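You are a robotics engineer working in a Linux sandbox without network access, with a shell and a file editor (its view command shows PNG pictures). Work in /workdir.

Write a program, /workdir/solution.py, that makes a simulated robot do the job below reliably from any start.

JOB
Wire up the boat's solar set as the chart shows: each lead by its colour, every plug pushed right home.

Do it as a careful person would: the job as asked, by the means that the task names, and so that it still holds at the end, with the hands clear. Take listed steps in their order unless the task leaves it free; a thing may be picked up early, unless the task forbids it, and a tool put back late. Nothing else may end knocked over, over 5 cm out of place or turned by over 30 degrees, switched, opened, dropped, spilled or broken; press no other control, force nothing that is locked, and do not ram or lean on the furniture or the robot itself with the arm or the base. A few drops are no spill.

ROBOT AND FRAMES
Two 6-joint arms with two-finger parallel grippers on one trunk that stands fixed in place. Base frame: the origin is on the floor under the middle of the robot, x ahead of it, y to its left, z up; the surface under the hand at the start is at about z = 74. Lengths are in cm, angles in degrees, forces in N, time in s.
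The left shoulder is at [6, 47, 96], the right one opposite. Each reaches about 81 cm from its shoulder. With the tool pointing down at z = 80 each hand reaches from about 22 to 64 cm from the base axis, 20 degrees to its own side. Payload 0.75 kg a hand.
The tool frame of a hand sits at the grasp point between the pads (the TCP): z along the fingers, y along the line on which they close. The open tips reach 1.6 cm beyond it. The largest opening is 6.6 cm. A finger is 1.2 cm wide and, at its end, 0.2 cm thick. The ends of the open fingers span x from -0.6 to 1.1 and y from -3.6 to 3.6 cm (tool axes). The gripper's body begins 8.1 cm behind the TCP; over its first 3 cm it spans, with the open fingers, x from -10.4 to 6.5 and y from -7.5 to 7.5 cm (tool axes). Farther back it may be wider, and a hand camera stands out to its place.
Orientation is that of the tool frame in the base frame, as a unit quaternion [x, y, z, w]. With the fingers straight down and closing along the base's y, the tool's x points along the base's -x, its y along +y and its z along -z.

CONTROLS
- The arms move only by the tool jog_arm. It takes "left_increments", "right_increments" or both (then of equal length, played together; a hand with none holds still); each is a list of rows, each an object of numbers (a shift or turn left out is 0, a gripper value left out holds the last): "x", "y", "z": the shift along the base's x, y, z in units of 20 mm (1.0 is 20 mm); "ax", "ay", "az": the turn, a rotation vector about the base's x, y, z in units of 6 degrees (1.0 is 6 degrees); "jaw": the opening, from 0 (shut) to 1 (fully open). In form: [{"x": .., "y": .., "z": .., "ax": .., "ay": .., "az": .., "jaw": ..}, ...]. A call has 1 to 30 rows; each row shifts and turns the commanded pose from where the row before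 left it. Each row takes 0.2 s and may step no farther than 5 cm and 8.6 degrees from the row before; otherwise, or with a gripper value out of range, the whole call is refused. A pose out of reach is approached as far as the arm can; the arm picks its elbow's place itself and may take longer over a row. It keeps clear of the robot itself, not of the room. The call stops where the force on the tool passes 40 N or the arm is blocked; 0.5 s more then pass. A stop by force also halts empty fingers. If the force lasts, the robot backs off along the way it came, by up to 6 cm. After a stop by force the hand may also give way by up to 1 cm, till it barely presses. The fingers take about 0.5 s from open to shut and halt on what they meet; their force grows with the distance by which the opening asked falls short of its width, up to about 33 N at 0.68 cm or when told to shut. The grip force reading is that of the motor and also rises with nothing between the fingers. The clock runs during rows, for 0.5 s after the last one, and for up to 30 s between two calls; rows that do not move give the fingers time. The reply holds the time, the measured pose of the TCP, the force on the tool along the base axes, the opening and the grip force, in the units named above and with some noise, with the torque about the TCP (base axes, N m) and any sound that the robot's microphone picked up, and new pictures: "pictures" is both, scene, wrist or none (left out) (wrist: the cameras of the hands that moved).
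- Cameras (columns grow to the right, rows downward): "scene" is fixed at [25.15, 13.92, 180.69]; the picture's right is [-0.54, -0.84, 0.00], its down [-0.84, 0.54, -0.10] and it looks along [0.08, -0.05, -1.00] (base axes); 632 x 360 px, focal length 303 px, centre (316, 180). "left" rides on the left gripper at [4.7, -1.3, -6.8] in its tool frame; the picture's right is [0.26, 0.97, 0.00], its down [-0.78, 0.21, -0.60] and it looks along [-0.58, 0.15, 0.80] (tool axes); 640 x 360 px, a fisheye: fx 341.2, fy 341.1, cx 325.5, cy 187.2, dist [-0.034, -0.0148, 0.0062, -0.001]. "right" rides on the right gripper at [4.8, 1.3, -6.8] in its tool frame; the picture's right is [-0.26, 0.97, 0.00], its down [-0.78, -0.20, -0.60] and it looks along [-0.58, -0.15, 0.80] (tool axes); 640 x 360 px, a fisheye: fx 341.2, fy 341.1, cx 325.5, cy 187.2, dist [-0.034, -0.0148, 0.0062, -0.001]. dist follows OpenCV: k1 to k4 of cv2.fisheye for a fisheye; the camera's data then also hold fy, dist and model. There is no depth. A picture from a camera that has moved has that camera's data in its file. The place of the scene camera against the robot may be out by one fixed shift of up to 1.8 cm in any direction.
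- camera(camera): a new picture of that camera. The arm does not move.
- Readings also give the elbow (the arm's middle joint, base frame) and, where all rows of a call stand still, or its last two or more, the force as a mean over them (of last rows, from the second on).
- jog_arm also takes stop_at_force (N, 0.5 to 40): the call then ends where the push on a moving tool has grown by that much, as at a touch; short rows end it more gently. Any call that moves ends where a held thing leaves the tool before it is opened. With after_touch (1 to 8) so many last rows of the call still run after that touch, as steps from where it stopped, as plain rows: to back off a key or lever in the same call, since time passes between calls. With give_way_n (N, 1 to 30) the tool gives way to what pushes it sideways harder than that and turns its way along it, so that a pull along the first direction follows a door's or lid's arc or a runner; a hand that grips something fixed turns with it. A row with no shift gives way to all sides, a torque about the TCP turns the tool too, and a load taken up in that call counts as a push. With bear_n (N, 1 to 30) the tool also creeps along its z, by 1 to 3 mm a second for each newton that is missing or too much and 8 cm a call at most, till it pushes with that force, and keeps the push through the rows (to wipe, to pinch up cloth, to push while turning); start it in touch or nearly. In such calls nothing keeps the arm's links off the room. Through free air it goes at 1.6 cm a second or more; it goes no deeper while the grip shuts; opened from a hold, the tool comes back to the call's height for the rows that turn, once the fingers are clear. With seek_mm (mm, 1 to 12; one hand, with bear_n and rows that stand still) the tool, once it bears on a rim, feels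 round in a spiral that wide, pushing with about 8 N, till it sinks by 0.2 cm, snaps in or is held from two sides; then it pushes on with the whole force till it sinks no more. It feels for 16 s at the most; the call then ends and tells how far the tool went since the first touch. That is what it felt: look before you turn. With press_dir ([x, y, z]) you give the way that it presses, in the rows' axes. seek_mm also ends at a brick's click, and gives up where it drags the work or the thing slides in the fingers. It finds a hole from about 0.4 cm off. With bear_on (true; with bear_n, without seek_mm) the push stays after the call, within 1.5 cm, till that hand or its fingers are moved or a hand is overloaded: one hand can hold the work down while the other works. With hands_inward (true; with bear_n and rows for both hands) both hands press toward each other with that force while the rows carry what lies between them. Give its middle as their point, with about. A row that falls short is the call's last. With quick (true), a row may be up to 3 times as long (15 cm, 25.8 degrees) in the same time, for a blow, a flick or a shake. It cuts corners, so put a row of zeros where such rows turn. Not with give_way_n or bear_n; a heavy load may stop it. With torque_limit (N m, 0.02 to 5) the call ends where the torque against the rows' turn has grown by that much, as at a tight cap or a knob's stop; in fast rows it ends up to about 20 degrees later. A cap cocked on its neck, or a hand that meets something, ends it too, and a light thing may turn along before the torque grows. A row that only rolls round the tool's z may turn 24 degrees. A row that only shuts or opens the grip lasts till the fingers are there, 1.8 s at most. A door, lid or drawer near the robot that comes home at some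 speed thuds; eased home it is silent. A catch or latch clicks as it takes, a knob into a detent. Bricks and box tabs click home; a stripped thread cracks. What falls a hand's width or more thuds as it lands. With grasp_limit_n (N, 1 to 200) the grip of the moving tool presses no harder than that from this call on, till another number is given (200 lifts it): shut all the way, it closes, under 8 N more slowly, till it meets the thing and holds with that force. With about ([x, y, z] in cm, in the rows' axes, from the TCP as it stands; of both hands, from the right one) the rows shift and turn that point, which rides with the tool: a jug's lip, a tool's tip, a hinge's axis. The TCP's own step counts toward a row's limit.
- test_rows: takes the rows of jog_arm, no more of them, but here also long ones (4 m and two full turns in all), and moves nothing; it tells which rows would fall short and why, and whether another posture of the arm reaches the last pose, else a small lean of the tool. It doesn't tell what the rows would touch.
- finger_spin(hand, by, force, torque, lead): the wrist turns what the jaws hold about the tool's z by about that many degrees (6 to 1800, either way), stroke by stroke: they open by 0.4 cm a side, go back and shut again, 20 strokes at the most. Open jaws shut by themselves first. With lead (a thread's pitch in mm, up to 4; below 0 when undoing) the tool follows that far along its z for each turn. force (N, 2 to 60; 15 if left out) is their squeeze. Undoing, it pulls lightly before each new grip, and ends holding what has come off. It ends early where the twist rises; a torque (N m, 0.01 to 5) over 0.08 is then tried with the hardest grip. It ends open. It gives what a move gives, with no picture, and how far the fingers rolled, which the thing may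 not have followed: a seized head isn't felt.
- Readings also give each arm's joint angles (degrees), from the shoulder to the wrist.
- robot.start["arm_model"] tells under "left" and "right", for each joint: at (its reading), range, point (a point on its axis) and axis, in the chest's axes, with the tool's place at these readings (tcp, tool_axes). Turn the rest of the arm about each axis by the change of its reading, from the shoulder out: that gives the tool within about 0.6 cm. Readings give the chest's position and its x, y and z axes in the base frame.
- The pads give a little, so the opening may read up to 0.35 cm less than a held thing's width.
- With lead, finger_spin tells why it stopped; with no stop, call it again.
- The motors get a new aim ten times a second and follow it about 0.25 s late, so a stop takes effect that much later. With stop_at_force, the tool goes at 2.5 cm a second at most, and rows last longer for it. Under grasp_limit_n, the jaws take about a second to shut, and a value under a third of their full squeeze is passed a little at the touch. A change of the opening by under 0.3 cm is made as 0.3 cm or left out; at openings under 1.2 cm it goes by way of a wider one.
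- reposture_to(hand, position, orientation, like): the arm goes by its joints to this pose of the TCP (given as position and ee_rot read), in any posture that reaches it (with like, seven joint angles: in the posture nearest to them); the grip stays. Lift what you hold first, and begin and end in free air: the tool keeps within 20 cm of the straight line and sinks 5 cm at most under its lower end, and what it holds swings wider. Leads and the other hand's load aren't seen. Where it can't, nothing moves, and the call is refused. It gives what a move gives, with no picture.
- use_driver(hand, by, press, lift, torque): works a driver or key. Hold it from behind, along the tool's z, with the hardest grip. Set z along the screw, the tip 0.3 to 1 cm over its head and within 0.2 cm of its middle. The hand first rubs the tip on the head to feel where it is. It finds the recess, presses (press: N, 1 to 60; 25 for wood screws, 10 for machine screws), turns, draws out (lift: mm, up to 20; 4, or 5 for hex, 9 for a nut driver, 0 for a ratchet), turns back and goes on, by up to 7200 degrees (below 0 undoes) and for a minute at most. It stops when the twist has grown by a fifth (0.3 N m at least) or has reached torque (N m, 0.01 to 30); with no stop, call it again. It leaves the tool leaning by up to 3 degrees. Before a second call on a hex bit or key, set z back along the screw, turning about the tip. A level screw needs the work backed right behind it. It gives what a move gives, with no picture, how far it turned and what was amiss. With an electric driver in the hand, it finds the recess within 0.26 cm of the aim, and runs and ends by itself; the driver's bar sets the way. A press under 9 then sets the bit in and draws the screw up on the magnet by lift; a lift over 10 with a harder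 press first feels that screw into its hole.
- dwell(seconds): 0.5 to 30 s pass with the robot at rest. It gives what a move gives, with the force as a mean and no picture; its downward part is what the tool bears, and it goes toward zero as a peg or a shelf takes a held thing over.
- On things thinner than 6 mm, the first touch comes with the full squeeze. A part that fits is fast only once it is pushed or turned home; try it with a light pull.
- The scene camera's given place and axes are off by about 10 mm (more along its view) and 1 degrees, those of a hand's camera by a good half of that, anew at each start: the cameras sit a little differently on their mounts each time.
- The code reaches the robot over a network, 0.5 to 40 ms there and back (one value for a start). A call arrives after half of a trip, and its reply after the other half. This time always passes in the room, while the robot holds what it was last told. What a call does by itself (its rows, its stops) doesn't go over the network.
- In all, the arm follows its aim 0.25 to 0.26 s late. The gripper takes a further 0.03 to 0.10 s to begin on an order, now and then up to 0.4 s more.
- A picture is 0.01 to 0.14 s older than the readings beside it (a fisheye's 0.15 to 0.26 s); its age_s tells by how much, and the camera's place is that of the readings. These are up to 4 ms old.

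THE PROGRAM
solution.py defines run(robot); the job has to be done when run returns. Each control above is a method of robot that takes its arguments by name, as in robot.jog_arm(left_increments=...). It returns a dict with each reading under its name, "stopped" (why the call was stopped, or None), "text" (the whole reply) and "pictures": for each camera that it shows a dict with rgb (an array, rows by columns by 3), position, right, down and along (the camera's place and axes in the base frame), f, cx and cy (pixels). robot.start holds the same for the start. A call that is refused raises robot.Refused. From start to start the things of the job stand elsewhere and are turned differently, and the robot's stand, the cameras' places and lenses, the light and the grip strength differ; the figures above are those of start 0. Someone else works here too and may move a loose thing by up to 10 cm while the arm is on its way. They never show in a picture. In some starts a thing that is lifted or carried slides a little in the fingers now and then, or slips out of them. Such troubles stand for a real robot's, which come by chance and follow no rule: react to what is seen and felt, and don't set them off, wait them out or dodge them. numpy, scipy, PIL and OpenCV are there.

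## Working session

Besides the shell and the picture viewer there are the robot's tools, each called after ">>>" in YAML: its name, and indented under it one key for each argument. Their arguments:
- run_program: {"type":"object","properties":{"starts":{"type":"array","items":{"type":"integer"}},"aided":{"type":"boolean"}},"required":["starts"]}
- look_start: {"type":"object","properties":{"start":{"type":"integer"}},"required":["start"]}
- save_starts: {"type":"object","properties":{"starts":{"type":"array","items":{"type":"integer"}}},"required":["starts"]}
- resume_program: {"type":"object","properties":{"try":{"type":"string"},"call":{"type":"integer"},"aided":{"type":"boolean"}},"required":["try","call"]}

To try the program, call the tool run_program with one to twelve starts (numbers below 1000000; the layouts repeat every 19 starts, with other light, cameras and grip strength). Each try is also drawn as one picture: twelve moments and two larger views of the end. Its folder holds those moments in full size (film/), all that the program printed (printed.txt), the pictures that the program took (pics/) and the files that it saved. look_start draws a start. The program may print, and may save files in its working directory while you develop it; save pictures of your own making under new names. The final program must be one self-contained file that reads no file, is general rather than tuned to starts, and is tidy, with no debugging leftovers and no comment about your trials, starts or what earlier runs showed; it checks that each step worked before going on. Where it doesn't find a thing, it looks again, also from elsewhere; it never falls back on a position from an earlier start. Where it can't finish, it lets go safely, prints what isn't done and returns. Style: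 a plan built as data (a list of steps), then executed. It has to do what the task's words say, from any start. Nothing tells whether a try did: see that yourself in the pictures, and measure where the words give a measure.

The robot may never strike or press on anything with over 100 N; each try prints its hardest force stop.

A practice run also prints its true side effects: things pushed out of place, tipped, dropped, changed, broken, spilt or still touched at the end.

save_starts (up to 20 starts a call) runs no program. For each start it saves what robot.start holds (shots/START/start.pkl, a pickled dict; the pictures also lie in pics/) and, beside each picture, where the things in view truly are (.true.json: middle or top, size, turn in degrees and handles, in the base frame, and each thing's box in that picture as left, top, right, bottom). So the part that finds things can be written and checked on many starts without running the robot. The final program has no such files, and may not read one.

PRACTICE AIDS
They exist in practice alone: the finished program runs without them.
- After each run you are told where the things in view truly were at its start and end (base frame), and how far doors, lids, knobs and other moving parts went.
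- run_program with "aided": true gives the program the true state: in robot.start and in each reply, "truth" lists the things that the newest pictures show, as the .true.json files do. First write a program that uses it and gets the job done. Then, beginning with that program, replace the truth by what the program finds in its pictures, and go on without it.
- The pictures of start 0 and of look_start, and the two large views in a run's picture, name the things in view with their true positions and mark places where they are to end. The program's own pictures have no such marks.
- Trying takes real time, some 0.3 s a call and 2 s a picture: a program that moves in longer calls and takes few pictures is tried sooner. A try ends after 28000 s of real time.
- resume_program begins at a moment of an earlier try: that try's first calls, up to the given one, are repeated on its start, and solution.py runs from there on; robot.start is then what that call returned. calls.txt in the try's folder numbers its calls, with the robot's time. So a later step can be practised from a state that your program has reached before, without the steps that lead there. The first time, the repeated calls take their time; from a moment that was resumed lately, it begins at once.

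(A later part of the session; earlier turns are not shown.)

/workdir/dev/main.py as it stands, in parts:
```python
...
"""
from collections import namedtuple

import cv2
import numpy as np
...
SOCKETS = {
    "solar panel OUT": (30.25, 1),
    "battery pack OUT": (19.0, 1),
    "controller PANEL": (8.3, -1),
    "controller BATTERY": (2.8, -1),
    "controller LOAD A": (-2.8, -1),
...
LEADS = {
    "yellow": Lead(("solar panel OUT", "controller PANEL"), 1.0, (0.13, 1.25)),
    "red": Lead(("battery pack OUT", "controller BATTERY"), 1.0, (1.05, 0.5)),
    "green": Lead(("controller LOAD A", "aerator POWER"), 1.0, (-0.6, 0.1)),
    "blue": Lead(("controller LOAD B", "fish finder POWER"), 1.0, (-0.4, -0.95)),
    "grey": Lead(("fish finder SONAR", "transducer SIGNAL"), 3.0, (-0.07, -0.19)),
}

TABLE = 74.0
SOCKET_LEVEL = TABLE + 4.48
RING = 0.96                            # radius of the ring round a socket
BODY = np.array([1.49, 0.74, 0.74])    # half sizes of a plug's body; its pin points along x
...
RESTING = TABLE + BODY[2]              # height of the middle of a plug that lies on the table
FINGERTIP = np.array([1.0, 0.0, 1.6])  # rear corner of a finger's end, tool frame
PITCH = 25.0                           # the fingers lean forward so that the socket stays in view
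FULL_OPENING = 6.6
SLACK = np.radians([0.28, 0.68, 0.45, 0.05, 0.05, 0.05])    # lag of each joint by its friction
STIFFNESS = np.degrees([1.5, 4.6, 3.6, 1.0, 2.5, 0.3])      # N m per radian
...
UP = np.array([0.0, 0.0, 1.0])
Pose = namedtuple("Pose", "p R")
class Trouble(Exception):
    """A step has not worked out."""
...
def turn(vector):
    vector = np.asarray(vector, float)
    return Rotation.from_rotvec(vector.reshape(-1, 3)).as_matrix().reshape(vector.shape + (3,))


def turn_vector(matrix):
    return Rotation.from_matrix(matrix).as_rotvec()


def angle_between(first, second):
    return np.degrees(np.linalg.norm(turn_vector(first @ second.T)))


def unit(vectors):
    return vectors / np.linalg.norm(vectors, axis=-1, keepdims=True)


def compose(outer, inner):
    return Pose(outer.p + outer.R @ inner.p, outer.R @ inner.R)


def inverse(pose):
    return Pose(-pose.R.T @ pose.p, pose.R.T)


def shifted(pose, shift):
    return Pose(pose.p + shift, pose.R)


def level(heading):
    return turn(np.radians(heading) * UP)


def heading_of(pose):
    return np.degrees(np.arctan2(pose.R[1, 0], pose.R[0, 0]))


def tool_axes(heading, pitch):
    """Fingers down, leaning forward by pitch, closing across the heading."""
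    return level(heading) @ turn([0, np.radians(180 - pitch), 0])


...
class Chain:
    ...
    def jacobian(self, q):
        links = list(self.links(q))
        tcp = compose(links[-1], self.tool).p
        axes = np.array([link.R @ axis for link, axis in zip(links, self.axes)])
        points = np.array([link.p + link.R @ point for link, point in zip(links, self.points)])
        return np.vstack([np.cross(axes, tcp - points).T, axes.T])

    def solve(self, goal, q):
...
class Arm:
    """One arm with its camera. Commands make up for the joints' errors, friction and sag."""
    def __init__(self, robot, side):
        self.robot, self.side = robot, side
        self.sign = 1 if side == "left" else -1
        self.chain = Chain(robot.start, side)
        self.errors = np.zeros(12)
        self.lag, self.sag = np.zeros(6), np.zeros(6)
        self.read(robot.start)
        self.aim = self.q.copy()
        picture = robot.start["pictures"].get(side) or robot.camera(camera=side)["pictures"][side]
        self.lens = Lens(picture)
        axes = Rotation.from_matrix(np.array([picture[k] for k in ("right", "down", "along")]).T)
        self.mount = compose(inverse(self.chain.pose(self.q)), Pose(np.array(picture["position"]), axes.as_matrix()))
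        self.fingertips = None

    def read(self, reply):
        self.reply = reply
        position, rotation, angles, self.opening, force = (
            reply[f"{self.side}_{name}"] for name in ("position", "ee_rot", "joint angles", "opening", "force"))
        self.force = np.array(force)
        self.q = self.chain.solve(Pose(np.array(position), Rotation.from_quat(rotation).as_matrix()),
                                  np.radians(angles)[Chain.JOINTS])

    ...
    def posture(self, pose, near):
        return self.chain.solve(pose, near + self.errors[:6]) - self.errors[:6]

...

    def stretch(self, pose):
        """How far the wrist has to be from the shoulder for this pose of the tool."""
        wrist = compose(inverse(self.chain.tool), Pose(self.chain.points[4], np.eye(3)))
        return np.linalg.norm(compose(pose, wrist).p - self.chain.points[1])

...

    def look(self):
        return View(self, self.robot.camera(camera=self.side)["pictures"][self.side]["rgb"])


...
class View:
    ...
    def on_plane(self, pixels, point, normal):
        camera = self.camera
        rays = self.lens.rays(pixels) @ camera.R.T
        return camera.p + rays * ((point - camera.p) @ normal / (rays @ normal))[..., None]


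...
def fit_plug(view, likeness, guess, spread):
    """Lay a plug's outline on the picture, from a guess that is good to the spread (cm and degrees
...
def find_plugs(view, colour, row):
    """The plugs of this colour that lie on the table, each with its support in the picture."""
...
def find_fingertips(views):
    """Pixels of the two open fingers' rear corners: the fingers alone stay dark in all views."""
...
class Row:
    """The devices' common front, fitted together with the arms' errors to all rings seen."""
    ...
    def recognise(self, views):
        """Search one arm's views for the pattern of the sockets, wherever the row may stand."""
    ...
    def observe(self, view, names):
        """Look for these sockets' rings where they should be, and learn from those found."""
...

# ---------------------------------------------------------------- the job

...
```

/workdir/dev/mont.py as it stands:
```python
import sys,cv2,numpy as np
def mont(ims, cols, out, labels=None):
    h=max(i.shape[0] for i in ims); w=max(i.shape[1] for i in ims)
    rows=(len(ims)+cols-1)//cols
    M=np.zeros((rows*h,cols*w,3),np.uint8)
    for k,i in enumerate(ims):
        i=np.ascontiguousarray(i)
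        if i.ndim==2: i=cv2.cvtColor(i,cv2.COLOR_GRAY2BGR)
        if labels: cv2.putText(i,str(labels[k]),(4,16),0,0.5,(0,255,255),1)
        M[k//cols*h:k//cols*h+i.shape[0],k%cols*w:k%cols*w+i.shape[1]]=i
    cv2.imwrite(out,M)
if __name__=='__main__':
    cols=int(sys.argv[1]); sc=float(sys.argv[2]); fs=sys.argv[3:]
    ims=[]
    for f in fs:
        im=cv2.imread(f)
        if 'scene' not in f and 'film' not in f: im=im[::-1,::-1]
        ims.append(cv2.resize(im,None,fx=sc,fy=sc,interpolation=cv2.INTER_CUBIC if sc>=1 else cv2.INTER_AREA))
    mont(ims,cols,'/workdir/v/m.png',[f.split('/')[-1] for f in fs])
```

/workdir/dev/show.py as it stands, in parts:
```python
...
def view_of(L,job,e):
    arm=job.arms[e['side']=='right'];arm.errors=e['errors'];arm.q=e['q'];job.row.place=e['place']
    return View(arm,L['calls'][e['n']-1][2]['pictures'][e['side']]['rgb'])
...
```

View /workdir/v/m.png

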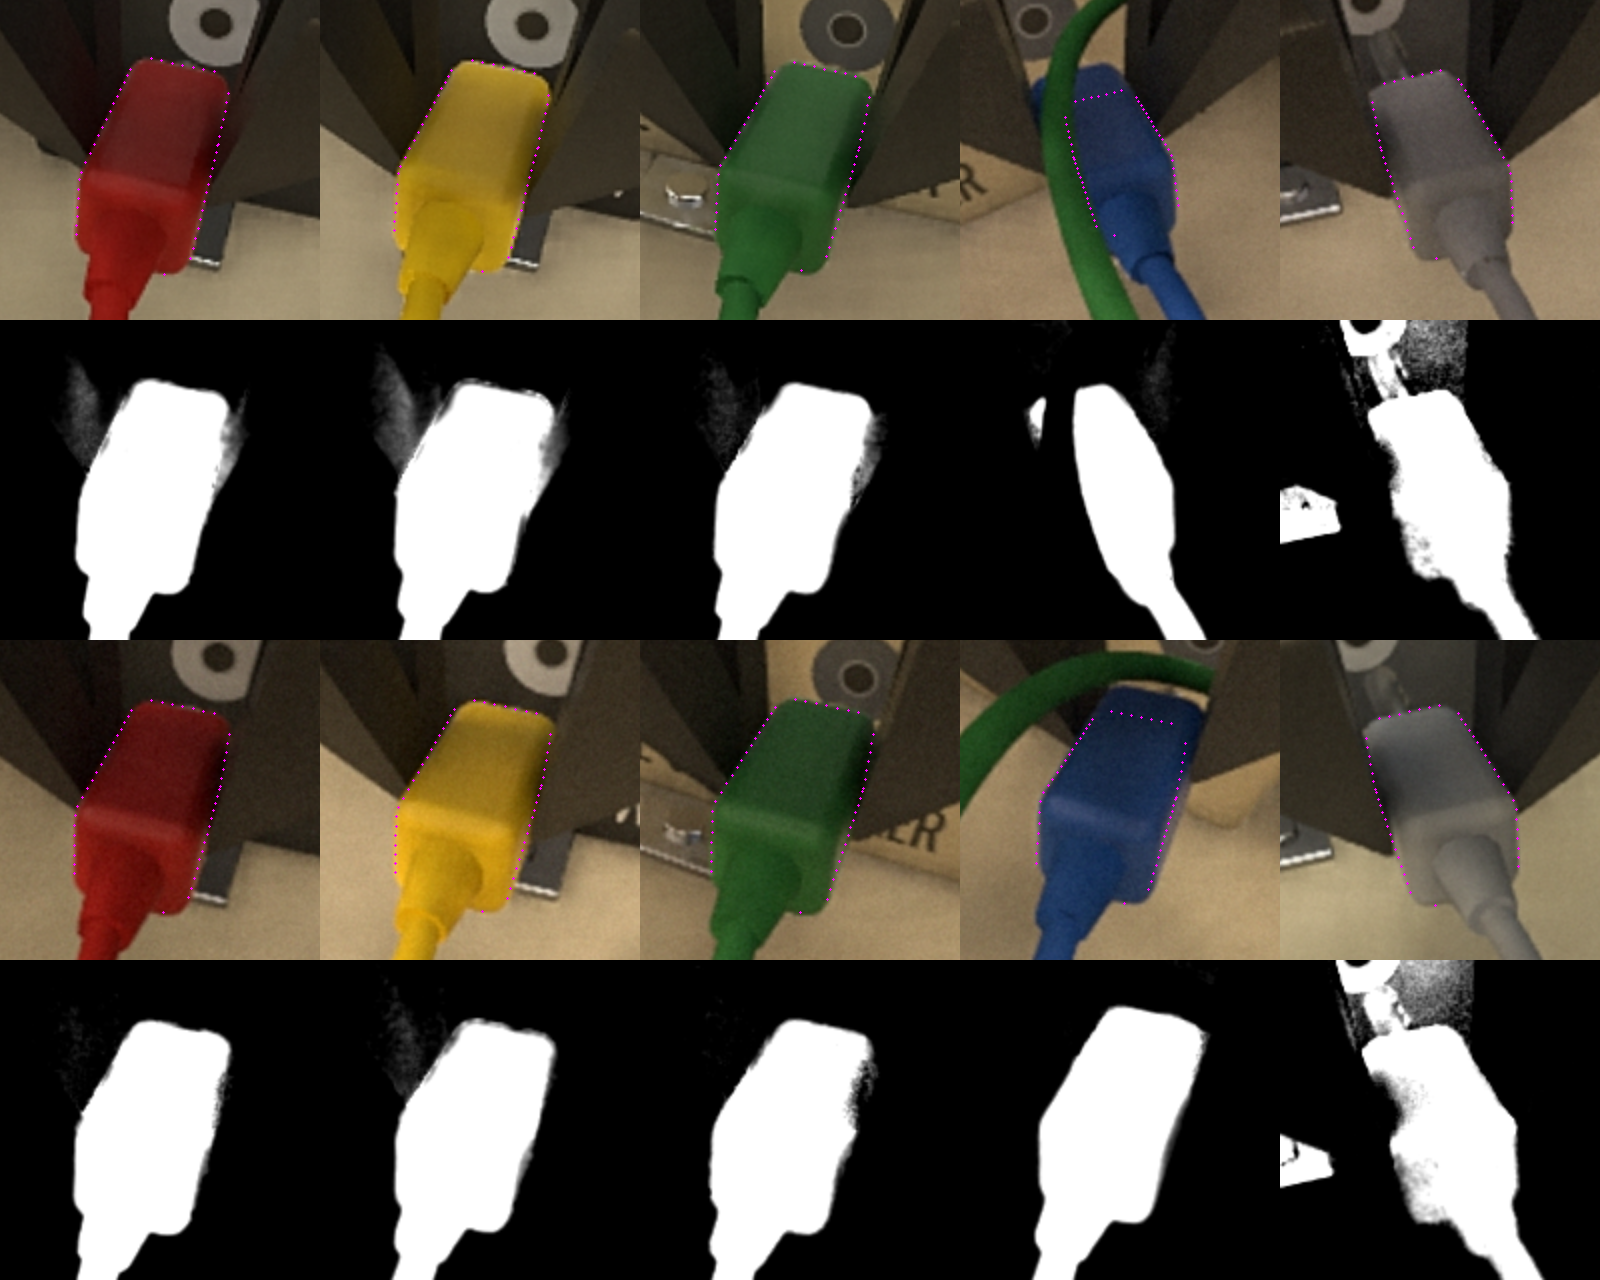

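```bash
cd /workdir && python3 - <<'E'
s=open('dev/main.py').read()
head=s[:s.index('# ---------------------------------------------------------------- the job')]
head=head.replace('from collections import namedtuple\n','from collections import namedtuple\nfrom itertools import combinations, permutations, product\n')
head=head.replace('''
TABLE = 74.0''','''COLOUR_OF = {name: colour for colour, lead in LEADS.items() for name in lead.sockets}
PARTNER = {one: other for lead in LEADS.values() for one, other in permutations(lead.sockets)}

TABLE = 74.0''').replace('''(-0.07, -0.19)),
}
''','''(-0.07, -0.19)),
}
''')
head=head.replace('''PITCH = 25.0                           # the fingers lean forward so that the socket stays in view
FULL_OPENING = 6.6
''','''PITCH = 25.0                           # the fingers lean forward: more reach, and the socket in view
FULL_OPENING = 6.6
EASY_POSTURE = np.radians([0, 10, 90, 0, 60, 0])
''')
head=head.replace('''        self.aim = self.q.copy()
        picture''','''        self.aim, self.shut = self.q.copy(), False
        picture''')
old=head[head.index('    def stretch(self, pose):'):head.index('    def look(self):')]
new='''    def strain(self, pose):
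        """0 for an easy pose; it grows near the end of the reach, a straight wrist or a joint's stop."""
        wrist = compose(inverse(self.chain.tool), Pose(self.chain.points[4], np.eye(3)))
        stretch = np.linalg.norm(compose(pose, wrist).p - self.chain.points[1])
        if stretch > 59:
            return 3 * (stretch - 54.5)
        q = self.posture(pose, EASY_POSTURE)
        bend = np.degrees(q[4]) * np.cos(q[3])
        room = np.degrees(np.minimum(q - self.chain.limits[:, 0], self.chain.limits[:, 1] - q)).min()
        return max(stretch - 54.5, 0) + max(20 - bend, 0) / 3 + max(10 - room, 0)

    def send(self, aims, opening=None):
        """Command these joint aims in turn; tell why the arm stopped short, if it did."""
        rows, last = [], self.chain.pose(self.aim)
        for aim in aims:
            pose = self.chain.pose(aim)
            step = np.r_[(pose.p - last.p) / 2, np.degrees(turn_vector(pose.R @ last.R.T)) / 6]
            parts = int(max(np.linalg.norm(step[:3]) / 2.2, np.linalg.norm(step[3:]) / 1.3)) + 1
            row = dict(zip(("x", "y", "z", "ax", "ay", "az"), map(float, step / parts)))
            if opening is not None:
                row["jaw"], self.shut = float(opening / FULL_OPENING), opening == 0
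            rows += [row] * parts
            last = pose
        self.aim = aims[-1]
        for first in range(0, len(rows), 30):
            self.read(self.robot.jog_arm(**{f"{self.side}_increments": rows[first:first + 30]}))
            if self.reply["stopped"] or "out of reach" in self.reply["text"]:
                self.aim, self.lag = self.q.copy(), np.zeros(6)
                return self.reply["stopped"] or "a pose is out of reach"
        return None

    def move(self, *poses, step=3.0, rest=0, opening=None):
        """Go through the poses in straight lines, step cm to a row, and rest for so many rows."""
        aims, q, last = [], self.q, self.pose
        for pose in poses:
            shift, swing = pose.p - last.p, turn_vector(pose.R @ last.R.T)
            count = int(max(np.linalg.norm(shift) / step, np.degrees(np.linalg.norm(swing)) / 6)) + 1
            for share in np.arange(1, count + 1) / count:
                after = self.posture(Pose(last.p + share * shift, turn(share * swing) @ last.R), q)
                self.lag = np.where(np.abs(after - q) > np.radians(0.03), np.sign(after - q) * SLACK, self.lag)
                q = after
                aims.append(q + self.lag + self.sag)
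            last = pose
        stopped = self.send(aims + aims[-1:] * rest, opening)
        if stopped:
            raise Trouble(stopped)
        self.sag = self.aim - self.q - self.lag

    def press(self, pose, point, direction, force):
        """Aim at the pose, and beyond it by as much as the joints yield to a push at the point."""
        q = self.posture(pose, self.q)
        J = self.chain.jacobian(q + self.errors[:6])
        self.lag = np.sign(np.linalg.solve(J, np.r_[direction, 0, 0, 0])) * SLACK
        load = np.r_[direction, np.cross(pose.R @ point, direction)] * force / 100
        return self.send([q + self.lag + self.sag + J.T @ load / STIFFNESS] * 2)

    def set_opening(self, opening):
        self.send([self.aim] * 4, opening)

'''
head=head.replace(old,new)
job='''# ---------------------------------------------------------------- grips

# The arm, how far its fingers lean forward and sideways, and how much higher than usual they take hold.
Grip = namedtuple("Grip", "arm pitch roll rise")


def holding(pitch):
    """A plug's pose in the tool's frame when it is gripped as meant."""
    axes = tool_axes(0, pitch)
    return inverse(Pose([-0.25, 0, -0.54] - axes @ FINGERTIP, axes))


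def rolled(pose, roll):
    return Pose(pose.p, pose.R @ turn([np.radians(roll), 0, 0]))


def grasp_pose(plug, grip):
    """The tool round a plug that lies on the table, its fingertips just clear of the top."""
    height = RESTING + grip.rise + 0.9 * np.sin(np.radians(abs(grip.roll)))
    lying = Pose(np.r_[plug.p[:2], height], level(heading_of(plug)))
    return compose(rolled(lying, grip.roll), inverse(holding(grip.pitch)))


def drawn_back(tool, along, backward=0.0):
    """The tool drawn back along its fingers, and backward on the level."""
    return shifted(tool, -along * tool.R[:, 2] - backward * unit(np.cross(tool.R[:, 1], UP)))


def viewpoint(grasp):
    return drawn_back(grasp, 6.5, 2.5)


def seated_pose(socket, roll=0.0):
    return rolled(shifted(socket, -BODY[0] * socket.R[:, 0]), roll)


def closeness(points, plug):
    """1 where one of the points is right over the plug, falling to 0 as all are well aside."""
    return np.exp(-((np.reshape(points, (-1, 3)) - plug.p)[:, :2] ** 2).sum(1) / 9).max(initial=0)


# ---------------------------------------------------------------- the job

class Job:
    def __init__(self, robot):
        self.arms = [Arm(robot, "left"), Arm(robot, "right")]
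        self.row = Row(self.arms)
        self.loose = {colour: [] for colour in LEADS}    # plugs last seen on the table
        self.filled = set()
        self.working = None

    # -------- getting about

    def park(self, arm):
        here = arm.pose
        arm.move(shifted(here, max(90 - here.p[2], 0) * UP),
                 Pose(np.array([32, arm.sign * 44, 98]), tool_axes(0, 10)), step=4, opening=FULL_OPENING)

    def use(self, arm):
        if self.working not in (arm, None):
            self.park(self.working)
        self.working = arm

    def travel(self, arm, goal, **how):
        """Over the cables and the plugs in their sockets to a pose, and come to rest there."""
        self.use(arm)
        here = arm.pose
        if np.linalg.norm((goal.p - here.p)[:2]) > 4:
            height = max(83.5, min(here.p[2], goal.p[2]))
            arm.move(*(shifted(pose, max(height - pose.p[2], 0) * UP) for pose in (here, goal)), **how)
        arm.move(goal, rest=2, **how)

    def before_row(self, gap, left, height):
        """The place so far in front of the devices and to the left of the controller's middle."""
        axes = level(self.row.place[2])
        return Pose(np.r_[self.row.place[:2], height] + axes @ [-gap, left, 0], axes)

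    def look(self, arm):
        view = arm.look()
        rings = self.row.observe(view, [name for name in SOCKETS if name not in self.filled])
        return view, rings

    # -------- finding things

    def survey(self):
        """Find the row of sockets and the plugs, calibrating each arm on the way."""
        for arm in self.arms:
            self.park(arm)
        for arm in self.arms:
            self.use(arm)
            views = []
            for x, y, z, pitch in ((34, 37, 94, 15), (32, 23, 94, 10), (34, 9, 94, 15),
                                   (30, 2, 94, 25), (38, 16, 92, 25), (38, 30, 92, 25), (28, 44, 96, 30)):
                arm.move(Pose(np.array([x, arm.sign * y, z]), tool_axes(0, pitch)), rest=3)
                views.append(arm.look())
                if len(views) >= 3:
                    arm.fingertips = find_fingertips(views)
                    if self.row.recognise(views):
                        break
            else:
                raise Trouble("the sockets are not to be seen")
            for view in views:
                self.row.observe(view, SOCKETS)
            for offset, heading in ((11, -15), (29, 10)):
                spot = self.before_row(14, arm.sign * offset - 3, 85)
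                self.travel(arm, Pose(spot.p, tool_axes(arm.sign * heading, PITCH)))
                views.append(self.look(arm)[0])
            for colour in LEADS:
                self.note_plugs(colour, views)

    def still_loose(self, colour):
        return len(set(LEADS[colour].sockets) - self.filled)

    def note_plugs(self, colour, views):
        """Put the plugs that these views show in place of those remembered, and give them."""
        found = sorted((found for view in views for found in find_plugs(view, colour, self.row)), key=lambda f: -f[1])
        seen, kept = [plug for plug, _ in found], []
        for plug in seen + self.loose[colour]:
            if all(np.linalg.norm(plug.p - other.p) > 2 for other in kept):
                kept.append(plug)
        self.loose[colour] = kept[:self.still_loose(colour)]
        return seen

    def search(self, colour, around):
        """Sweep the table for a lead's loose plugs, the likeliest places first."""
        spots = [self.before_row(gap, left, 90).p for left in np.arange(-52, 50, 11.0) for gap in (15, 26)]
        spots = [spot for spot in spots if abs(spot[1]) < 58]
        self.loose[colour] = []
        for spot in sorted(spots, key=lambda spot: np.linalg.norm(spot + [9, 0, 0] - around))[:12]:
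            arm = self.arms[0] if spot[1] > 0 else self.arms[1]
            self.travel(arm, Pose(spot, tool_axes(0, 10)), opening=FULL_OPENING)
            self.note_plugs(colour, [self.look(arm)[0]])
            note('search', arm, spot, len(self.loose[colour]))
            if len(self.loose[colour]) == self.still_loose(colour):
                break
        if not self.loose[colour]:
            raise Trouble(f"no loose {colour} plug is to be seen")

    def plug_for(self, name):
        """Of the lead's loose plugs, the one on this socket's side."""
        towards = self.row.socket(name).p - self.row.socket(PARTNER[name]).p
        return max(self.loose[COLOUR_OF[name]], key=lambda plug: plug.p @ towards, default=None)

    # -------- choosing an order and a grip

    def cable_track(self, name):
        """Where the cable will hang from this socket, as far as the middle of its lead."""
        socket, other = self.row.socket(name), self.row.socket(PARTNER[name])
        share = np.linspace(0, 0.5, 20)[:, None]
        depth = 2 * BODY[0] + (60 - 0.9 * np.linalg.norm(other.p - socket.p)) * share * (1 - share)
        return socket.p - depth * socket.R[:, 0] + (other.p - socket.p) * share ** 2 * (3 - 2 * share)

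    def best_order(self):
        """The sockets lead by lead, so that few cables come to hang over plugs still to be fetched."""
        plugs = {name: self.plug_for(name) for name in SOCKETS}
        overhang = {(one, later): closeness(self.cable_track(one), plugs[later]) if plugs[later] else 0
                    for one, later in permutations(SOCKETS, 2)}

        def bother(order):
            way = np.abs(np.diff([SOCKETS[name][0] for name in ("transducer SIGNAL",) + order])).sum()
            return sum(overhang[pair] for pair in combinations(order, 2)) + way / 500
        orders = (sum(pairs, ()) for leads in permutations(LEADS.values())
                  for pairs in product(*(permutations(lead.sockets) for lead in leads)))
        return min(orders, key=bother)

    def seating(self, arm, held, name):
        """The strain of bringing a held plug into a socket, and the roll about its pin that eases it most."""
        socket, options = self.row.socket(name), []
        for roll in -arm.sign * np.arange(0, 21, 5):
            home = compose(seated_pose(socket, roll), inverse(held))
            start = shifted(home, -(LEADS[COLOUR_OF[name]].pin + 3.5) * socket.R[:, 0])
            options.append((max(arm.strain(home), arm.strain(start)) + abs(roll) / 10, roll))
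        return min(options)

    def choose_grip(self, plug, name, failed):
        """The easiest grip, and whether it serves for the socket too or only to lay the plug better."""
        onward = {(arm, pitch): self.seating(arm, holding(pitch), name)[0]
                  for arm in self.arms for pitch in (PITCH, 18, 11)}
        by_stages = min(onward.values()) + 5 - 2 * len(failed)
        options = []
        for arm, pitch, roll in product(self.arms, (PITCH, 18, 11, 0), (0, -8, 8, -16, 16)):
            rest = onward.get((arm, pitch), np.inf)
            direct = rest < by_stages
            grip = Grip(arm, pitch, roll, 0.35 if failed and not direct else 0)
            grasp = grasp_pose(plug, grip)
            strain = max(arm.strain(grasp), arm.strain(viewpoint(grasp)))
            liking = (PITCH - pitch) / 14 + abs(roll) / 6 + failed.count(grip) / 2
            options.append((strain + liking + min(rest, by_stages), grip, direct))
        note('grip', name, plug, min(options, key=lambda option: option[0]))
        return min(options, key=lambda option: option[0])[1:]

    # -------- one plug

    def connect(self, name):
        """Fetch the plug that belongs in this socket and push it in."""
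        colour, failed = COLOUR_OF[name], []
        around = self.before_row(9, SOCKETS[name][0], RESTING).p
        for _ in range(10):
            try:
                plug, grip, direct = self.approach(name, around, failed)
                failed.append(grip)
                held = self.pick(grip, colour, plug)
                if direct:
                    self.insert(grip.arm, held, name)
                    return
                self.lay_down(grip, name)
                failed.clear()
            except Trouble as trouble:
                print(f"{colour} plug to {name}: {trouble}")
                around = self.working.pose.p
                self.recover(name)
        raise Trouble(f"the {colour} plug is not in {name}")

    def approach(self, name, around, failed):
        """Bring a hand over the plug, following it if it has been moved; gives plug and grip."""
        colour = COLOUR_OF[name]
        for _ in range(5):
            if len(self.loose[colour]) < self.still_loose(colour):
                self.search(colour, around)
            expected = self.plug_for(name)
            grip, direct = self.choose_grip(expected, name, failed)
            self.travel(grip.arm, viewpoint(grasp_pose(expected, grip)), opening=FULL_OPENING)
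            view, _ = self.look(grip.arm)
            self.forget(colour, expected)
            for plug in self.note_plugs(colour, [view]):
                if np.linalg.norm(plug.p - expected.p) < 2.5 and angle_between(plug.R, expected.R) < 20:
                    note('hover', grip.arm, view, colour, plug, 1)
                    return plug, grip, direct
            note('miss', grip.arm, view, colour, expected, 0)
            around = expected.p
        raise Trouble("the plug is not where it was seen")

    def forget(self, colour, plug):
        self.loose[colour] = [other for other in self.loose[colour] if np.linalg.norm(other.p - plug.p) > 2]

    def pick(self, grip, colour, plug):
        """Take a plug off the table; gives its pose in the tool's frame."""
        arm, grasp = grip.arm, grasp_pose(plug, grip)
        arm.set_opening(0)    # come down shut and open over the plug, to part the cables that hang there
        arm.move(drawn_back(grasp, 5.5))
        arm.move(drawn_back(grasp, 2.0), step=1.5)
        arm.set_opening(3.2)
        view, _ = self.look(arm)
        plug, support = fit_plug(view, view.likeness(colour), plug, [0.3, 0.3, 0.05, 1, 1, 8])
        note('near', arm, view, colour, plug, support)
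        if support < 0.4:
            raise Trouble("the plug is not under the fingers")
        grasp = grasp_pose(plug, grip)
        arm.move(drawn_back(grasp, 1.6), rest=2, opening=2.3)
        for gap in (0.9, 0.35, 0.0):
            arm.move(drawn_back(grasp, gap), step=1)
        note('down', arm, grasp)
        if arm.pose.p[2] > grasp.p[2] + 0.35:
            raise Trouble("something lies under the fingers")
        held = compose(inverse(arm.pose), plug)
        arm.set_opening(0)
        note('shut', arm, grasp)
        self.check_grip(arm)
        self.forget(colour, plug)
        arm.move(drawn_back(arm.pose, 3), step=1)
        return Pose(held.p * [1, 0, 1], holding(grip.pitch).R)

    def check_grip(self, arm):
        if not 1.15 < arm.opening < 1.65:
            raise Trouble(f"the fingers stand {arm.opening:.1f} cm apart, so they hold no plug squarely")

    def find_held(self, view, colour, held):
        """Where the plug sits between the fingers now; it may have slid or tipped."""
        tool, likeness = view.arm.pose, view.likeness(colour)
        before = compose(tool, held)
        best, most = fit_plug(view, likeness, before, [0.1, 0.04, 0.05, 0.5, 0.5, 0.5])
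        needed = most + 0.1
        for slide, drop, tip in product((0, -0.5, 0.5), (0, 0.4), (0, 12, -12)):
            guess = compose(before, Pose(np.array([slide, 0, -drop]), turn([0, np.radians(tip), 0])))
            plug, support = fit_plug(view, likeness, guess, [0.4, 0.04, 0.3, 0.5, 6, 0.5])
            if support > max(most, needed):
                best, most = plug, support
        note('held', view.arm, view, colour, best, most)
        if most < 0.45:
            raise Trouble("the plug is not to be made out between the fingers")
        return compose(inverse(tool), Pose(best.p, best.R))

    def insert(self, arm, held, name):
        colour, as_taken = COLOUR_OF[name], held
        pin, socket = LEADS[colour].pin, self.row.socket(name)
        _, roll = self.seating(arm, held, name)
        home = compose(seated_pose(socket, roll), inverse(held))
        self.travel(arm, shifted(home, -(pin + 3.5) * socket.R[:, 0]), step=2)
        for nudge in ((0, 0, 0), (0, 0, 0), (0, 0, 0.2), (0, 0, -0.2)):
            for _ in range(3):
                arm.move(shifted(home, -(pin + 2.2) * socket.R[:, 0]), step=1, rest=2)
                self.check_grip(arm)
                view, rings = self.look(arm)
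                held = self.find_held(view, colour, held)
                slide, _, drop = (held.p - as_taken.p) @ as_taken.R
                if not -0.55 < slide < 0.9 or drop < -0.5 or angle_between(held.R, as_taken.R) > 14:
                    raise Trouble("the plug has slipped too far in the fingers")
                socket = self.row.socket(name)
                if name in rings:
                    socket = Pose(view.on_plane(rings[name], socket.p, socket.R[:, 0]), socket.R)
                home = compose(shifted(seated_pose(socket, roll), nudge), inverse(held))
                aside = np.linalg.norm(np.cross(home.p - arm.pose.p, socket.R[:, 0]))
                note('ring', arm, name, name in rings, socket, aside, angle_between(home.R, arm.pose.R), roll)
                if aside < 0.5 and angle_between(home.R, arm.pose.R) < 4:
                    break
            for gap in (1.4, 0.9, 0.5, 0.2):
                arm.move(shifted(home, -(pin + gap) * socket.R[:, 0]))
            note('mouth', arm, shifted(home, -(pin + 0.2) * socket.R[:, 0]))
            if self.push(arm, home, held, pin, 32):
                self.filled.add(name)
                self.let_go(arm)
                return
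            arm.move(arm.pose)
            arm.move(shifted(home, -(pin + 3) * socket.R[:, 0]), step=0.7)
        raise Trouble("the plug does not click in")

    def push(self, arm, home, held, pin, hardest):
        """Push a plug straight on into its socket, ever harder; tell whether it clicked."""
        axis = compose(home, held).R[:, 0]
        force, left = 0, (home.p - arm.pose.p) @ axis
        while force <= hardest:
            arm.press(shifted(home, (0.25 - left) * axis), held.p, axis, force)
            before, left = left, (home.p - arm.pose.p) @ axis
            note('push', arm, home, force)
            if "snap" in arm.reply["text"]:
                return True
            if before - left < 0.12:
                force += 4
            if force > 16 and left > pin - 0.4 or left < -0.6 or arm.opening < 1.15:
                break
        return False

    def let_go(self, arm):
        """Take the load off, open a little and draw the fingers out."""
        arm.move(arm.pose)
        arm.set_opening(2.6)
        arm.move(drawn_back(arm.pose, 4.5), step=1.5)

    def lay_down(self, grip, name):
        """Lay the held plug on a free place in front of its socket."""
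        arm, here = grip.arm, grip.arm.pose
        taken = [plug.p for plugs in self.loose.values() for plug in plugs]
        taken += [point for other in self.filled for point in self.cable_track(other)]
        options = []
        for gap, aside in product((7, 10, 13), range(-15, 16, 3)):
            spot = self.before_row(gap, SOCKETS[name][0] + aside, RESTING)
            strain = arm.strain(grasp_pose(spot, grip))
            options.append((strain + 4 * closeness(taken, spot) + (gap + abs(aside)) / 6, spot))
        _, spot = min(options, key=lambda option: option[0])
        note('lay', arm, spot.p)
        grasp = grasp_pose(spot, grip)
        arm.move(drawn_back(here, 0, max(LEADS[COLOUR_OF[name]].pin + 4 - self.row.gap(here.p), 0)), step=1)
        self.travel(arm, drawn_back(grasp, 3), step=2)
        arm.move(drawn_back(grasp, 0.2), step=1)
        self.let_go(arm)
        self.loose[COLOUR_OF[name]].insert(0, spot)

    def recover(self, name):
        """Get the working hand empty and up, whatever went wrong."""
        arm = self.working
        try:
            if arm.shut and arm.opening > 0.25 and arm.pose.p[2] > TABLE + 3:
                pitch = np.degrees(np.arcsin(arm.pose.R[:, 2] @ unit(np.cross(arm.pose.R[:, 1], UP))))
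                self.lay_down(Grip(arm, np.clip(pitch, 0, PITCH), 0, 0), name)
                return
        except Trouble as trouble:
            print(f"Laying the plug down: {trouble}")
        arm.set_opening(2.6)
        arm.move(drawn_back(arm.pose, 4.5), step=1.5)

    def secure(self, name):
        """See that a plug is still in its socket, take it again and press it right home."""
        colour, socket = COLOUR_OF[name], self.row.socket(name)
        if name not in self.filled:
            return self.connect(name)
        _, arm, pitch, roll = min(((strain + (PITCH - pitch) / 14, arm, pitch, roll)
                                   for arm, pitch in product(self.arms, (PITCH, 18, 11))
                                   for strain, roll in [self.seating(arm, holding(pitch), name)]), key=lambda o: o[0])
        held, seated = holding(pitch), seated_pose(socket, roll)
        home = compose(seated, inverse(held))
        self.travel(arm, drawn_back(home, 3, 1), opening=3.2)
        view, _ = self.look(arm)
        fits = [fit_plug(view, view.likeness(colour), shifted(seated, -out * socket.R[:, 0]), [0.5, 0.05, 0.05, 10, 1, 1])
                for out in np.arange(0, LEADS[colour].pin, 0.7)]
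        plug, support = max(fits, key=lambda fit: fit[1])
        note('seated', arm, view, colour, plug, support, (plug.p - seated.p) @ socket.R)
        grasp = shifted(home, min((plug.p - seated.p) @ socket.R[:, 0], 0) * socket.R[:, 0])
        for gap in (1.6, 0.6, 0.0):
            arm.move(drawn_back(grasp, gap), step=1, opening=2.6)
        arm.set_opening(0)
        note('shut', arm, grasp)
        if arm.opening < 1.15:
            print(f"The {colour} plug has come out of {name}.")
            self.filled.remove(name)
            self.let_go(arm)
            return self.connect(name)
        for force in (8, 16):
            arm.press(shifted(arm.pose, 0.25 * socket.R[:, 0]), held.p, socket.R[:, 0], force)
            note('push', arm, home, force)
        self.let_go(arm)

    def clear(self):
        self.park(self.working)


def make_plan(job):
    order = job.best_order()
    return ([("connect", name) for name in order]
            + [("secure", name) for name in sorted(order, key=lambda name: SOCKETS[name][0] * -np.sign(SOCKETS[order[-1]][0]))]
            + [("clear",)])


def note(*a):
    pass


def run(robot):
    job = Job(robot)
    try:
        job.survey()
    except Trouble as trouble:
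        print(f"Nothing is wired: {trouble}.")
        return
    for action, *details in make_plan(job):
        note('step', action, details)
        try:
            getattr(job, action)(*details)
        except Trouble as trouble:
            print(f"Not done: {trouble}.")
'''
open('dev/main.py','w').write(head+job)
E
cat > dev/t_held2.py <<'E'
import sys,time
sys.path.insert(0,'/workdir/dev')
from show import *
import main
np.set_printoptions(suppress=True,linewidth=200,precision=2)
for run in sys.argv[1:]:
  L,job=load(run);last=None
  for e in L['ev']:
    if e['tag']=='near': near=e
    if e['tag']!='held' or near is last: continue
    last=near;v=view_of(L,job,e);t=e['truth'];c=e['colour'];lk=v.likeness(c);tool=v.arm.pose;before=compose(tool,holding(25));out=[]
    for sp in ([0.1,0.04,0.05,0.5,0.5,0.5],[0.4,0.04,0.3,0.5,6,0.5]):
        p,s=fit_plug(v,lk,before,sp);h=compose(inverse(before),p)
        out.append('%.2f d %s r %s err %s tilt %.0f'%(s,h.p,np.degrees(turn_vector(h.R)).round(1),(p.p+p.R[:,0]*(LEADS[c].pin-1)/2-t['centre']).round(2),np.degrees(np.arcsin(p.R[2,0]))-t['tilt']+90))
    t0=time.time();h=compose(inverse(holding(25)),job.find_held(v,c,holding(25)))
    print(e['n'],c[:3],' | '.join(out),'|',h.p,'%.1f'%np.degrees(turn_vector(h.R))[1],'%.1fs'%(time.time()-t0))
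E
python3 dev/t_held2.py 009_start0 009_start9
```

```text
42 red 0.94 d [-0.11 -0.    0.01] r [-0.2 -0.1  0.5] err [ 0.23 -0.28 -0.03] tilt -1 | 0.94 d [-0.16 -0.01  0.01] r [-0.2 -1.9  0.6] err [ 0.18 -0.28 -0.02] tilt 1 | [-0.11 -0.    0.01] -0.1 0.3s
74 red 0.90 d [-0.02  0.02  0.02] r [-0.1  0.1 -0. ] err [ 0.14 -0.18 -0.08] tilt 0 | 0.92 d [-0.08  0.01  0.07] r [ 0.   1.1 -0. ] err [ 0.08 -0.2  -0.03] tilt -1 | [-0.02  0.02  0.02] 0.1 0.2s
108 yel 0.90 d [-0.01  0.02  0.09] r [-0.2 -0.1 -0.4] err [ 0.25 -0.21 -0.07] tilt 0 | 0.90 d [-0.11 -0.    0.17] r [-0.   0.7 -0.2] err [ 0.16 -0.23 -0.  ] tilt -1 | [-0.01  0.02  0.09] -0.1 0.2sTraceback (most recent call last):
  File "/workdir/dev/t_held2.py", line 15, in <module>
    t0=time.time();h=compose(inverse(holding(25)),job.find_held(v,c,holding(25)))
                                                  ~~~~~~~~~~~~~^^^^^^^^^^^^^^^^^
  File "/workdir/dev/main.py", line 839, in find_held
    raise Trouble("the plug is not to be made out between the fingers")
main.Trouble: the plug is not to be made out between the fingers
```

```bash
cd /workdir && python3 - <<'E'
s=open('dev/t_held2.py').read()
s=s.replace("    t0=time.time();h=compose(inverse(holding(25)),job.find_held(v,c,holding(25)))\n","    t0=time.time()\n    try: h=compose(inverse(holding(25)),job.find_held(v,c,holding(25)))\n    except Trouble: print('FAIL',end=' ')\n")
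open('dev/t_held2.py','w').write(s)
E
python3 dev/t_held2.py 009_start0 009_start9 | cut -c1-230; grep -E " (held|near|down) " runs/009_start0/notes.txt | sed -n 10,18p | cut -c1-200
```

```text
42 red 0.94 d [-0.11 -0.    0.01] r [-0.2 -0.1  0.5] err [ 0.23 -0.28 -0.03] tilt -1 | 0.94 d [-0.16 -0.01  0.01] r [-0.2 -1.9  0.6] err [ 0.18 -0.28 -0.02] tilt 1 | [-0.11 -0.    0.01] -0.1 0.2s
74 red 0.90 d [-0.02  0.02  0.02] r [-0.1  0.1 -0. ] err [ 0.14 -0.18 -0.08] tilt 0 | 0.92 d [-0.08  0.01  0.07] r [ 0.   1.1 -0. ] err [ 0.08 -0.2  -0.03] tilt -1 | [-0.02  0.02  0.02] 0.1 0.2s
108 yel 0.90 d [-0.01  0.02  0.09] r [-0.2 -0.1 -0.4] err [ 0.25 -0.21 -0.07] tilt 0 | 0.90 d [-0.11 -0.    0.17] r [-0.   0.7 -0.2] err [ 0.16 -0.23 -0.  ] tilt -1 | [-0.01  0.02  0.09] -0.1 0.2s
FAIL 140 yel 0.30 d [-0.03  0.   -0.04] r [ 0.3 -0.1  0.5] err [-1.82  0.2  -0.29] tilt -1 | 0.38 d [ 0.59  0.02 -0.15] r [ 0.3 -7.9  0.3] err [-1.19  0.21 -0.4 ] tilt 7 | [ 0.59  0.02 -0.15] -7.9 0.1s
161 yel 0.90 d [-0.04  0.01 -0.02] r [-0.   0.2 -0.2] err [ 0.06 -0.2   0.  ] tilt 0 | 0.90 d [-0.03  0.01 -0.02] r [ 0.   0.9 -0. ] err [ 0.06 -0.2   0.  ] tilt -1 | [-0.04  0.01 -0.02] 0.2 0.1s
192 gre 0.88 d [-0.06  0.04 -0.03] r [ 0.2  0.1 -0.4] err [ 0.17 -0.17 -0.06] tilt -1 | 0.88 d [-0.06  0.04 -0.03] r [ 0.2  0.4 -0.5] err [ 0.17 -0.17 -0.06] tilt -1 | [-0.06  0.04 -0.03] 0.1 0.2s
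227 gre 0.88 d [-0.15 -0.03 -0.11] r [-0.2  0.4  0.2] err [ 0.2  -0.18 -0.03] tilt -1 | 0.90 d [-0.1  -0.04 -0.13] r [-0.2  1.3  0.2] err [ 0.24 -0.19 -0.05] tilt -2 | [-0.15 -0.03 -0.11] 0.4 0.2s
261 blu 0.56 d [-0.42 -0.   -0.17] r [-0.   0.3  0. ] err [ 0.11 -0.11  0.08] tilt -0 | 0.56 d [-0.46  0.   -0.17] r [ 0.   2.  -0.1] err [ 0.08 -0.11  0.08] tilt -2 | [-0.42 -0.   -0.17] 0.3 0.2s
286 blu 0.96 d [-0.07  0.03  0.04] r [-0.1 -0.  -0.2] err [ 0.21 -0.21 -0.08] tilt -1 | 0.92 d [-0.13  0.01  0.09] r [ 0.1  0.7 -0.1] err [ 0.14 -0.22 -0.03] tilt -2 | [-0.07  0.03  0.04] -0.0 0.1s
319 blu 0.82 d [-0.2  -0.03 -0.07] r [-0.2  0.1  0.3] err [ 0.21 -0.17 -0.02] tilt -0 | 0.80 d [-0.19 -0.04 -0.08] r [-0.2  0.1  0.3] err [ 0.22 -0.17 -0.03] tilt -0 | [-0.2  -0.03 -0.07] 0.1 0.2s
351 gre 0.78 d [-0.13 -0.04 -0.07] r [-0.2  0.1 -0. ] err [ 0.23 -0.16 -0.13] tilt -0 | 0.82 d [-0.07 -0.06 -0.13] r [-0.2 -0.7 -0. ] err [ 0.29 -0.18 -0.17] tilt 1 | [-0.13 -0.04 -0.07] 0.1 0.2s
391 gre 0.72 d [-0.09 -0.04 -0.03] r [-0.  -0.1 -0.7] err [ 0.42 -0.18 -0.16] tilt -1 | 0.78 d [-0.09 -0.05 -0.08] r [ 0.  -2.6 -0.6] err [ 0.41 -0.19 -0.16] tilt 2 | [-0.04 -0.06 -0.12] -3.6 0.2s
43 red 0.90 d [-0.03  0.04  0.02] r [-0.2 -0.2  0.9] err [ 0.51 -0.1  -0.  ] tilt -1 | 0.94 d [-0.06  0.04  0.02] r [-0.2 -1.8  0.9] err [ 0.47 -0.1  -0.01] tilt 1 | [-0.03  0.04  0.02] -0.2 0.1s
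75 red 0.92 d [-0.03  0.05 -0.  ] r [-0.  -0.1  0.8] err [ 0.41 -0.08 -0.13] tilt -1 | 0.96 d [-0.05  0.04 -0.01] r [-0.  -1.1  0.7] err [ 0.39 -0.08 -0.13] tilt -0 | [-0.03  0.05 -0.  ] -0.1 0.1s
108 yel 0.96 d [-0.13  0.04 -0.08] r [0.2 0.1 0.3] err [ 0.41 -0.21 -0.04] tilt 0 | 0.96 d [-0.11  0.04 -0.1 ] r [0.1 0.  0.2] err [ 0.43 -0.2  -0.06] tilt 0 | [-0.13  0.04 -0.08] 0.1 0.1s
140 yel 0.98 d [0.03 0.05 0.07] r [-0.2 -0.   0.1] err [ 0.43 -0.13 -0.09] tilt -0 | 0.98 d [-0.03  0.04  0.12] r [0.  1.  0.3] err [ 0.37 -0.14 -0.04] tilt -1 | [0.03 0.05 0.07] -0.0 0.1s
173 gre 0.72 d [-0.2   0.08 -0.06] r [0.1 0.1 0.1] err [ 0.34 -0.05 -0.1 ] tilt -1 | 0.74 d [-0.26  0.06 -0.03] r [0.2 0.2 0.3] err [ 0.28 -0.06 -0.07] tilt -1 | [-0.2   0.08 -0.06] 0.1 0.2s
208 gre 0.86 d [-0.05 -0.04 -0.01] r [-0.   0.1 -0.4] err [ 0.41 -0.08 -0.04] tilt -0 | 0.86 d [-0.07 -0.04  0.  ] r [-0.1  0.4 -0.5] err [ 0.4  -0.08 -0.03] tilt -1 | [-0.05 -0.04 -0.01] 0.1 0.1s
242 blu 0.20 d [-0.03  0.04  0.  ] r [ 0.   0.1 -0.4] err [0.86 0.14 0.45] tilt 0 | 0.80 d [-0.58  0.07 -0.59] r [ 0.4 -0.  -0.1] err [ 0.31 -0.04 -0.12] tilt 0 | [-0.58  0.07 -0.59] -0.0 0.1s
324 blu 0.92 d [-0.01 -0.03  0.02] r [-0.1 -0.1 -0.2] err [ 0.32 -0.05 -0.04] tilt 0 | 0.90 d [-0.03 -0.03  0.02] r [-0.1 -0.6 -0.2] err [ 0.31 -0.05 -0.03] tilt 1 | [-0.01 -0.03  0.02] -0.1 0.1s
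355 gre 0.78 d [ 0.11 -0.03  0.  ] r [-0.1  0.  -0.2] err [ 0.22 -0.08  0.03] tilt -0 | 0.80 d [ 0.15 -0.04 -0.03] r [-0.  -0.5 -0.1] err [ 0.25 -0.09  0.01] tilt 0 | [ 0.11 -0.03  0.  ] 0.0 0.3s
393 gre 0.72 d [-0.03 -0.03 -0.01] r [-0.1 -0.1 -0. ] err [ 0.25 -0.04  0.04] tilt 0 | 0.74 d [-0.02 -0.04 -0.03] r [-0.1 -0.5  0. ] err [ 0.27 -0.04  0.04] tilt 1 | [-0.03 -0.03 -0.01] -0.1 0.1s
  131 near l sup 1.00 err [ 0.25 -0.18 -0.11] yaw -0 tilt -1 (true [36.0, 33.9, 74.7] -17 0)
  134 down [-0.17  0.09 -0.2 ] [ 0.1  0.4 -0. ] f [-1.2  0.8  2.6] op 3.19 
  140 held l sup 0.82 err [ 0.39  0.22 -0.56] yaw 17 tilt -16 (true [47.1, 18.0, 78.6] -18 1) [-1.29  0.04  2.42] [ 1.4 14.8 -0.6]
  153 near l sup 1.00 err [ 0.12 -0.17  0.01] yaw -0 tilt -0 (true [42.5, 18.2, 74.7] -44 0)
  156 down [-0.06 -0.03  0.06] [-0.1 -0.2 -0.4] f [-2.5  0.1  2.2] op 3.19 
  161 held l sup 1.00 err [ 0.1  -0.19 -0.04] yaw 1 tilt 0 (true [45.2, 18.5, 78.4] 0 0) [0.57 0.02 1.27] [ 0.5 -0.   0.4]
  184 near l sup 1.00 err [ 0.15 -0.22  0.01] yaw 0 tilt 0 (true [42.0, 6.2, 74.7] 8 0)
  187 down [ 0.01 -0.04  0.06] [-0.  -0.2 -0.1] f [-2.5  4.   2.7] op 3.17 
  192 held l sup 0.74 err [ 0.22 -0.16 -0.09] yaw 1 tilt -1 (true [45.1, 7.3, 78.8] -2 1) [0.59 0.05 1.27] [ 0.1  0.  -0.7]
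```

```bash
cd /workdir && cat > dev/t_grip.py <<'E'
import sys,time,json
sys.path.insert(0,'/workdir/dev')
from show import *
import main
L,job=load('009_start9')
for s in range(19):
    P={}
    for cam in ('scene','left','right'):
        d=json.load(open(f'shots/{s}/pics/000_{cam}.true.json'))
        for t in (d if isinstance(d,list) else d.get('things',d)):
            if 'plug' in t['name']: P.setdefault(t['name'][:-5],{})[round(t['centre'][1])]=Pose(np.array(t['centre']),level(t['yaw']+90))
    job.loose={c:list(v.values()) for c,v in P.items()};A=np.array([p.p for v in job.loose.values() for p in v])
    job.row.place=np.array([max(A[:,0].max()+5,48),A[:,1].mean()+4,0]);t0=time.time();order=job.best_order();t1=time.time();out=[]
    for n in order:
        rec=[];main.note=lambda *a:rec.append(a[3][0])
        g,d=job.choose_grip(job.plug_for(n),n,[]);out.append('%s/%s:%s%d%s%s=%.0f'%(COLOUR_OF[n][:3],n.split()[-1][:3],g.arm.side[0],g.pitch,'%+d'%g.roll if g.roll else '','' if d else 'RELAY',rec[0]))
    print(s,job.row.place[:2].round(0),' '.join(out),'%.1f %.1f'%(t1-t0,(time.time()-t1)/10))
E
python3 dev/t_grip.py
```

```text
0 [49. 10.] gre/SIG:r11=1 gre/SON:r18=1 blu/B:r25=2 blu/POW:r25=0 gre/POW:r25=0 gre/A:l25=0 red/BAT:l25=0 red/OUT:l18=0 yel/PAN:l11=2 yel/OUT:l11=2 0.0 0.1
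1 [54. 18.] gre/SON:r25=0 gre/SIG:r25=0 blu/B:l25=0 blu/POW:r25=0 gre/POW:l25=2 gre/A:l25=0 red/OUT:l11=1 red/BAT:l25=0 yel/PAN:l11=1 yel/OUT:l11=1 0.0 0.1
2 [53. 10.] gre/SON:r25=0 gre/SIG:r18=1 blu/POW:r25=0 blu/B:r25=3 gre/POW:r25+8=2 gre/A:l25=0 red/BAT:l25=0 red/OUT:l18=0 yel/PAN:l18=0 yel/OUT:l11=1 0.0 0.1
3 [54. 10.] gre/SIG:r18=1 gre/SON:r18=0 blu/POW:r25=0 blu/B:r25=5 gre/POW:r25+8=3 gre/A:l25=0 red/BAT:l18=0 red/OUT:l18=0 yel/PAN:l11=1 yel/OUT:l11=1 0.0 0.1
4 [50.  6.] gre/SON:r11=1 gre/SIG:r11=2 blu/POW:r25=0 blu/B:r25+8=2 gre/POW:r25+8=1 gre/A:l25=1 red/BAT:l25=0 red/OUT:l18=0 yel/PAN:l11=1 yel/OUT:l11=1 0.0 0.1
5 [49. 11.] gre/SIG:r18=0 gre/SON:r25=0 blu/POW:r25=0 blu/B:l25-8=2 gre/POW:r25+16=3 gre/A:l25=0 red/BAT:l18=1 red/OUT:l11=1 yel/PAN:l11=1 yel/OUT:l11=2 0.0 0.1
6 [54.  5.] gre/SON:r11=1 gre/SIG:r11=1 blu/POW:r25=0 blu/B:r25=2 gre/POW:r25=1 gre/A:l25=2 red/BAT:l18=1 red/OUT:l18=0 yel/PAN:l18=0 yel/OUT:l11=1 0.0 0.1
7 [57.  8.] gre/SIG:r18=0 gre/SON:r25=0 gre/POW:r25=1 gre/A:l25=2 blu/B:r25=6 blu/POW:r18=0 red/OUT:l25=0 red/BAT:l25=0 yel/PAN:l18=1 yel/OUT:l18=0 0.0 0.1
8 [54.  6.] gre/SIG:r18=0 gre/SON:r25=0 gre/POW:r25=0 gre/A:l25=2 blu/B:r18=3 blu/POW:r18=0 red/BAT:l25=0 red/OUT:l18=0 yel/PAN:l18=0 yel/OUT:l18=1 0.0 0.1
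9 [55.  8.] gre/SIG:r18=0 gre/SON:r25=0 blu/B:r25=4 blu/POW:r25=0 gre/POW:r25+16=3 gre/A:l25=1 red/BAT:l25=0 red/OUT:l18=0 yel/PAN:l11=1 yel/OUT:l11=1 0.0 0.1
10 [52.  6.] blu/B:r25=2 blu/POW:r18=0 gre/SON:r11=1 gre/SIG:r11=1 gre/POW:r25=2 gre/A:l25=1 red/BAT:l25=0 red/OUT:l18=0 yel/PAN:l11=1 yel/OUT:l11=1 0.0 0.1
11 [55.  0.] gre/SIG:r11=1 gre/SON:r11=1 gre/POW:r25=0 gre/A:r25=2 blu/POW:r25=0 blu/B:r25=0 red/BAT:l25=2 red/OUT:l25=0 yel/PAN:l25=0 yel/OUT:l11=1 0.0 0.1
12 [53. -2.] gre/SIG:r11=1 gre/SON:r11=1 blu/POW:r18=0 blu/B:r25=0 gre/POW:r25=0 gre/A:r25+16=3 red/OUT:l25=0 red/BAT:r25=3 yel/PAN:l18=3 yel/OUT:l11=1 0.0 0.1
13 [48. -2.] blu/B:r18=0 blu/POW:r11=1 gre/SON:r11=1 gre/SIG:r11=1 gre/POW:r25=0 gre/A:r25+16=3 red/BAT:l25=1 red/OUT:l25=0 yel/PAN:l25=0 yel/OUT:l18=0 0.0 0.2
14 [52.  0.] gre/SIG:r11=1 gre/SON:r18=0 gre/POW:r25=0 gre/A:r25=1 blu/B:r25=0 blu/POW:r18=0 red/BAT:l25=1 red/OUT:l25=0 yel/PAN:l18=1 yel/OUT:l11=1 0.1 0.1
15 [54. 12.] gre/SON:r11=1 gre/SIG:r11=1 blu/POW:r25=0 blu/B:l25-16=5 gre/POW:r25+8=2 gre/A:l25=0 red/BAT:l25=0 red/OUT:l18=0 yel/PAN:l18=0 yel/OUT:l11=1 0.0 0.1
16 [53. 12.] gre/SIG:r18=0 gre/SON:r25=0 gre/POW:r25+16=5 gre/A:l25=0 blu/B:l25-8=3 blu/POW:r25=0 red/BAT:l18=0 red/OUT:l18=1 yel/PAN:l11=1 yel/OUT:l11=1 0.0 0.1
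17 [56. 11.] gre/SIG:r18=0 gre/SON:r25=0 blu/B:l25-16=6 blu/POW:r25=0 gre/POW:r25+8=4 gre/A:l25=1 red/BAT:l18=1 red/OUT:l11=1 yel/PAN:l11=1 yel/OUT:l11=1 0.0 0.1
18 [52.  1.] gre/POW:r25=0 gre/A:r25=2 blu/B:r18=2 blu/POW:r11=1 gre/SIG:r11=1 gre/SON:r18=1 red/BAT:l25=1 red/OUT:l25=0 yel/PAN:l11=2 yel/OUT:l11=1 0.0 0.1
```

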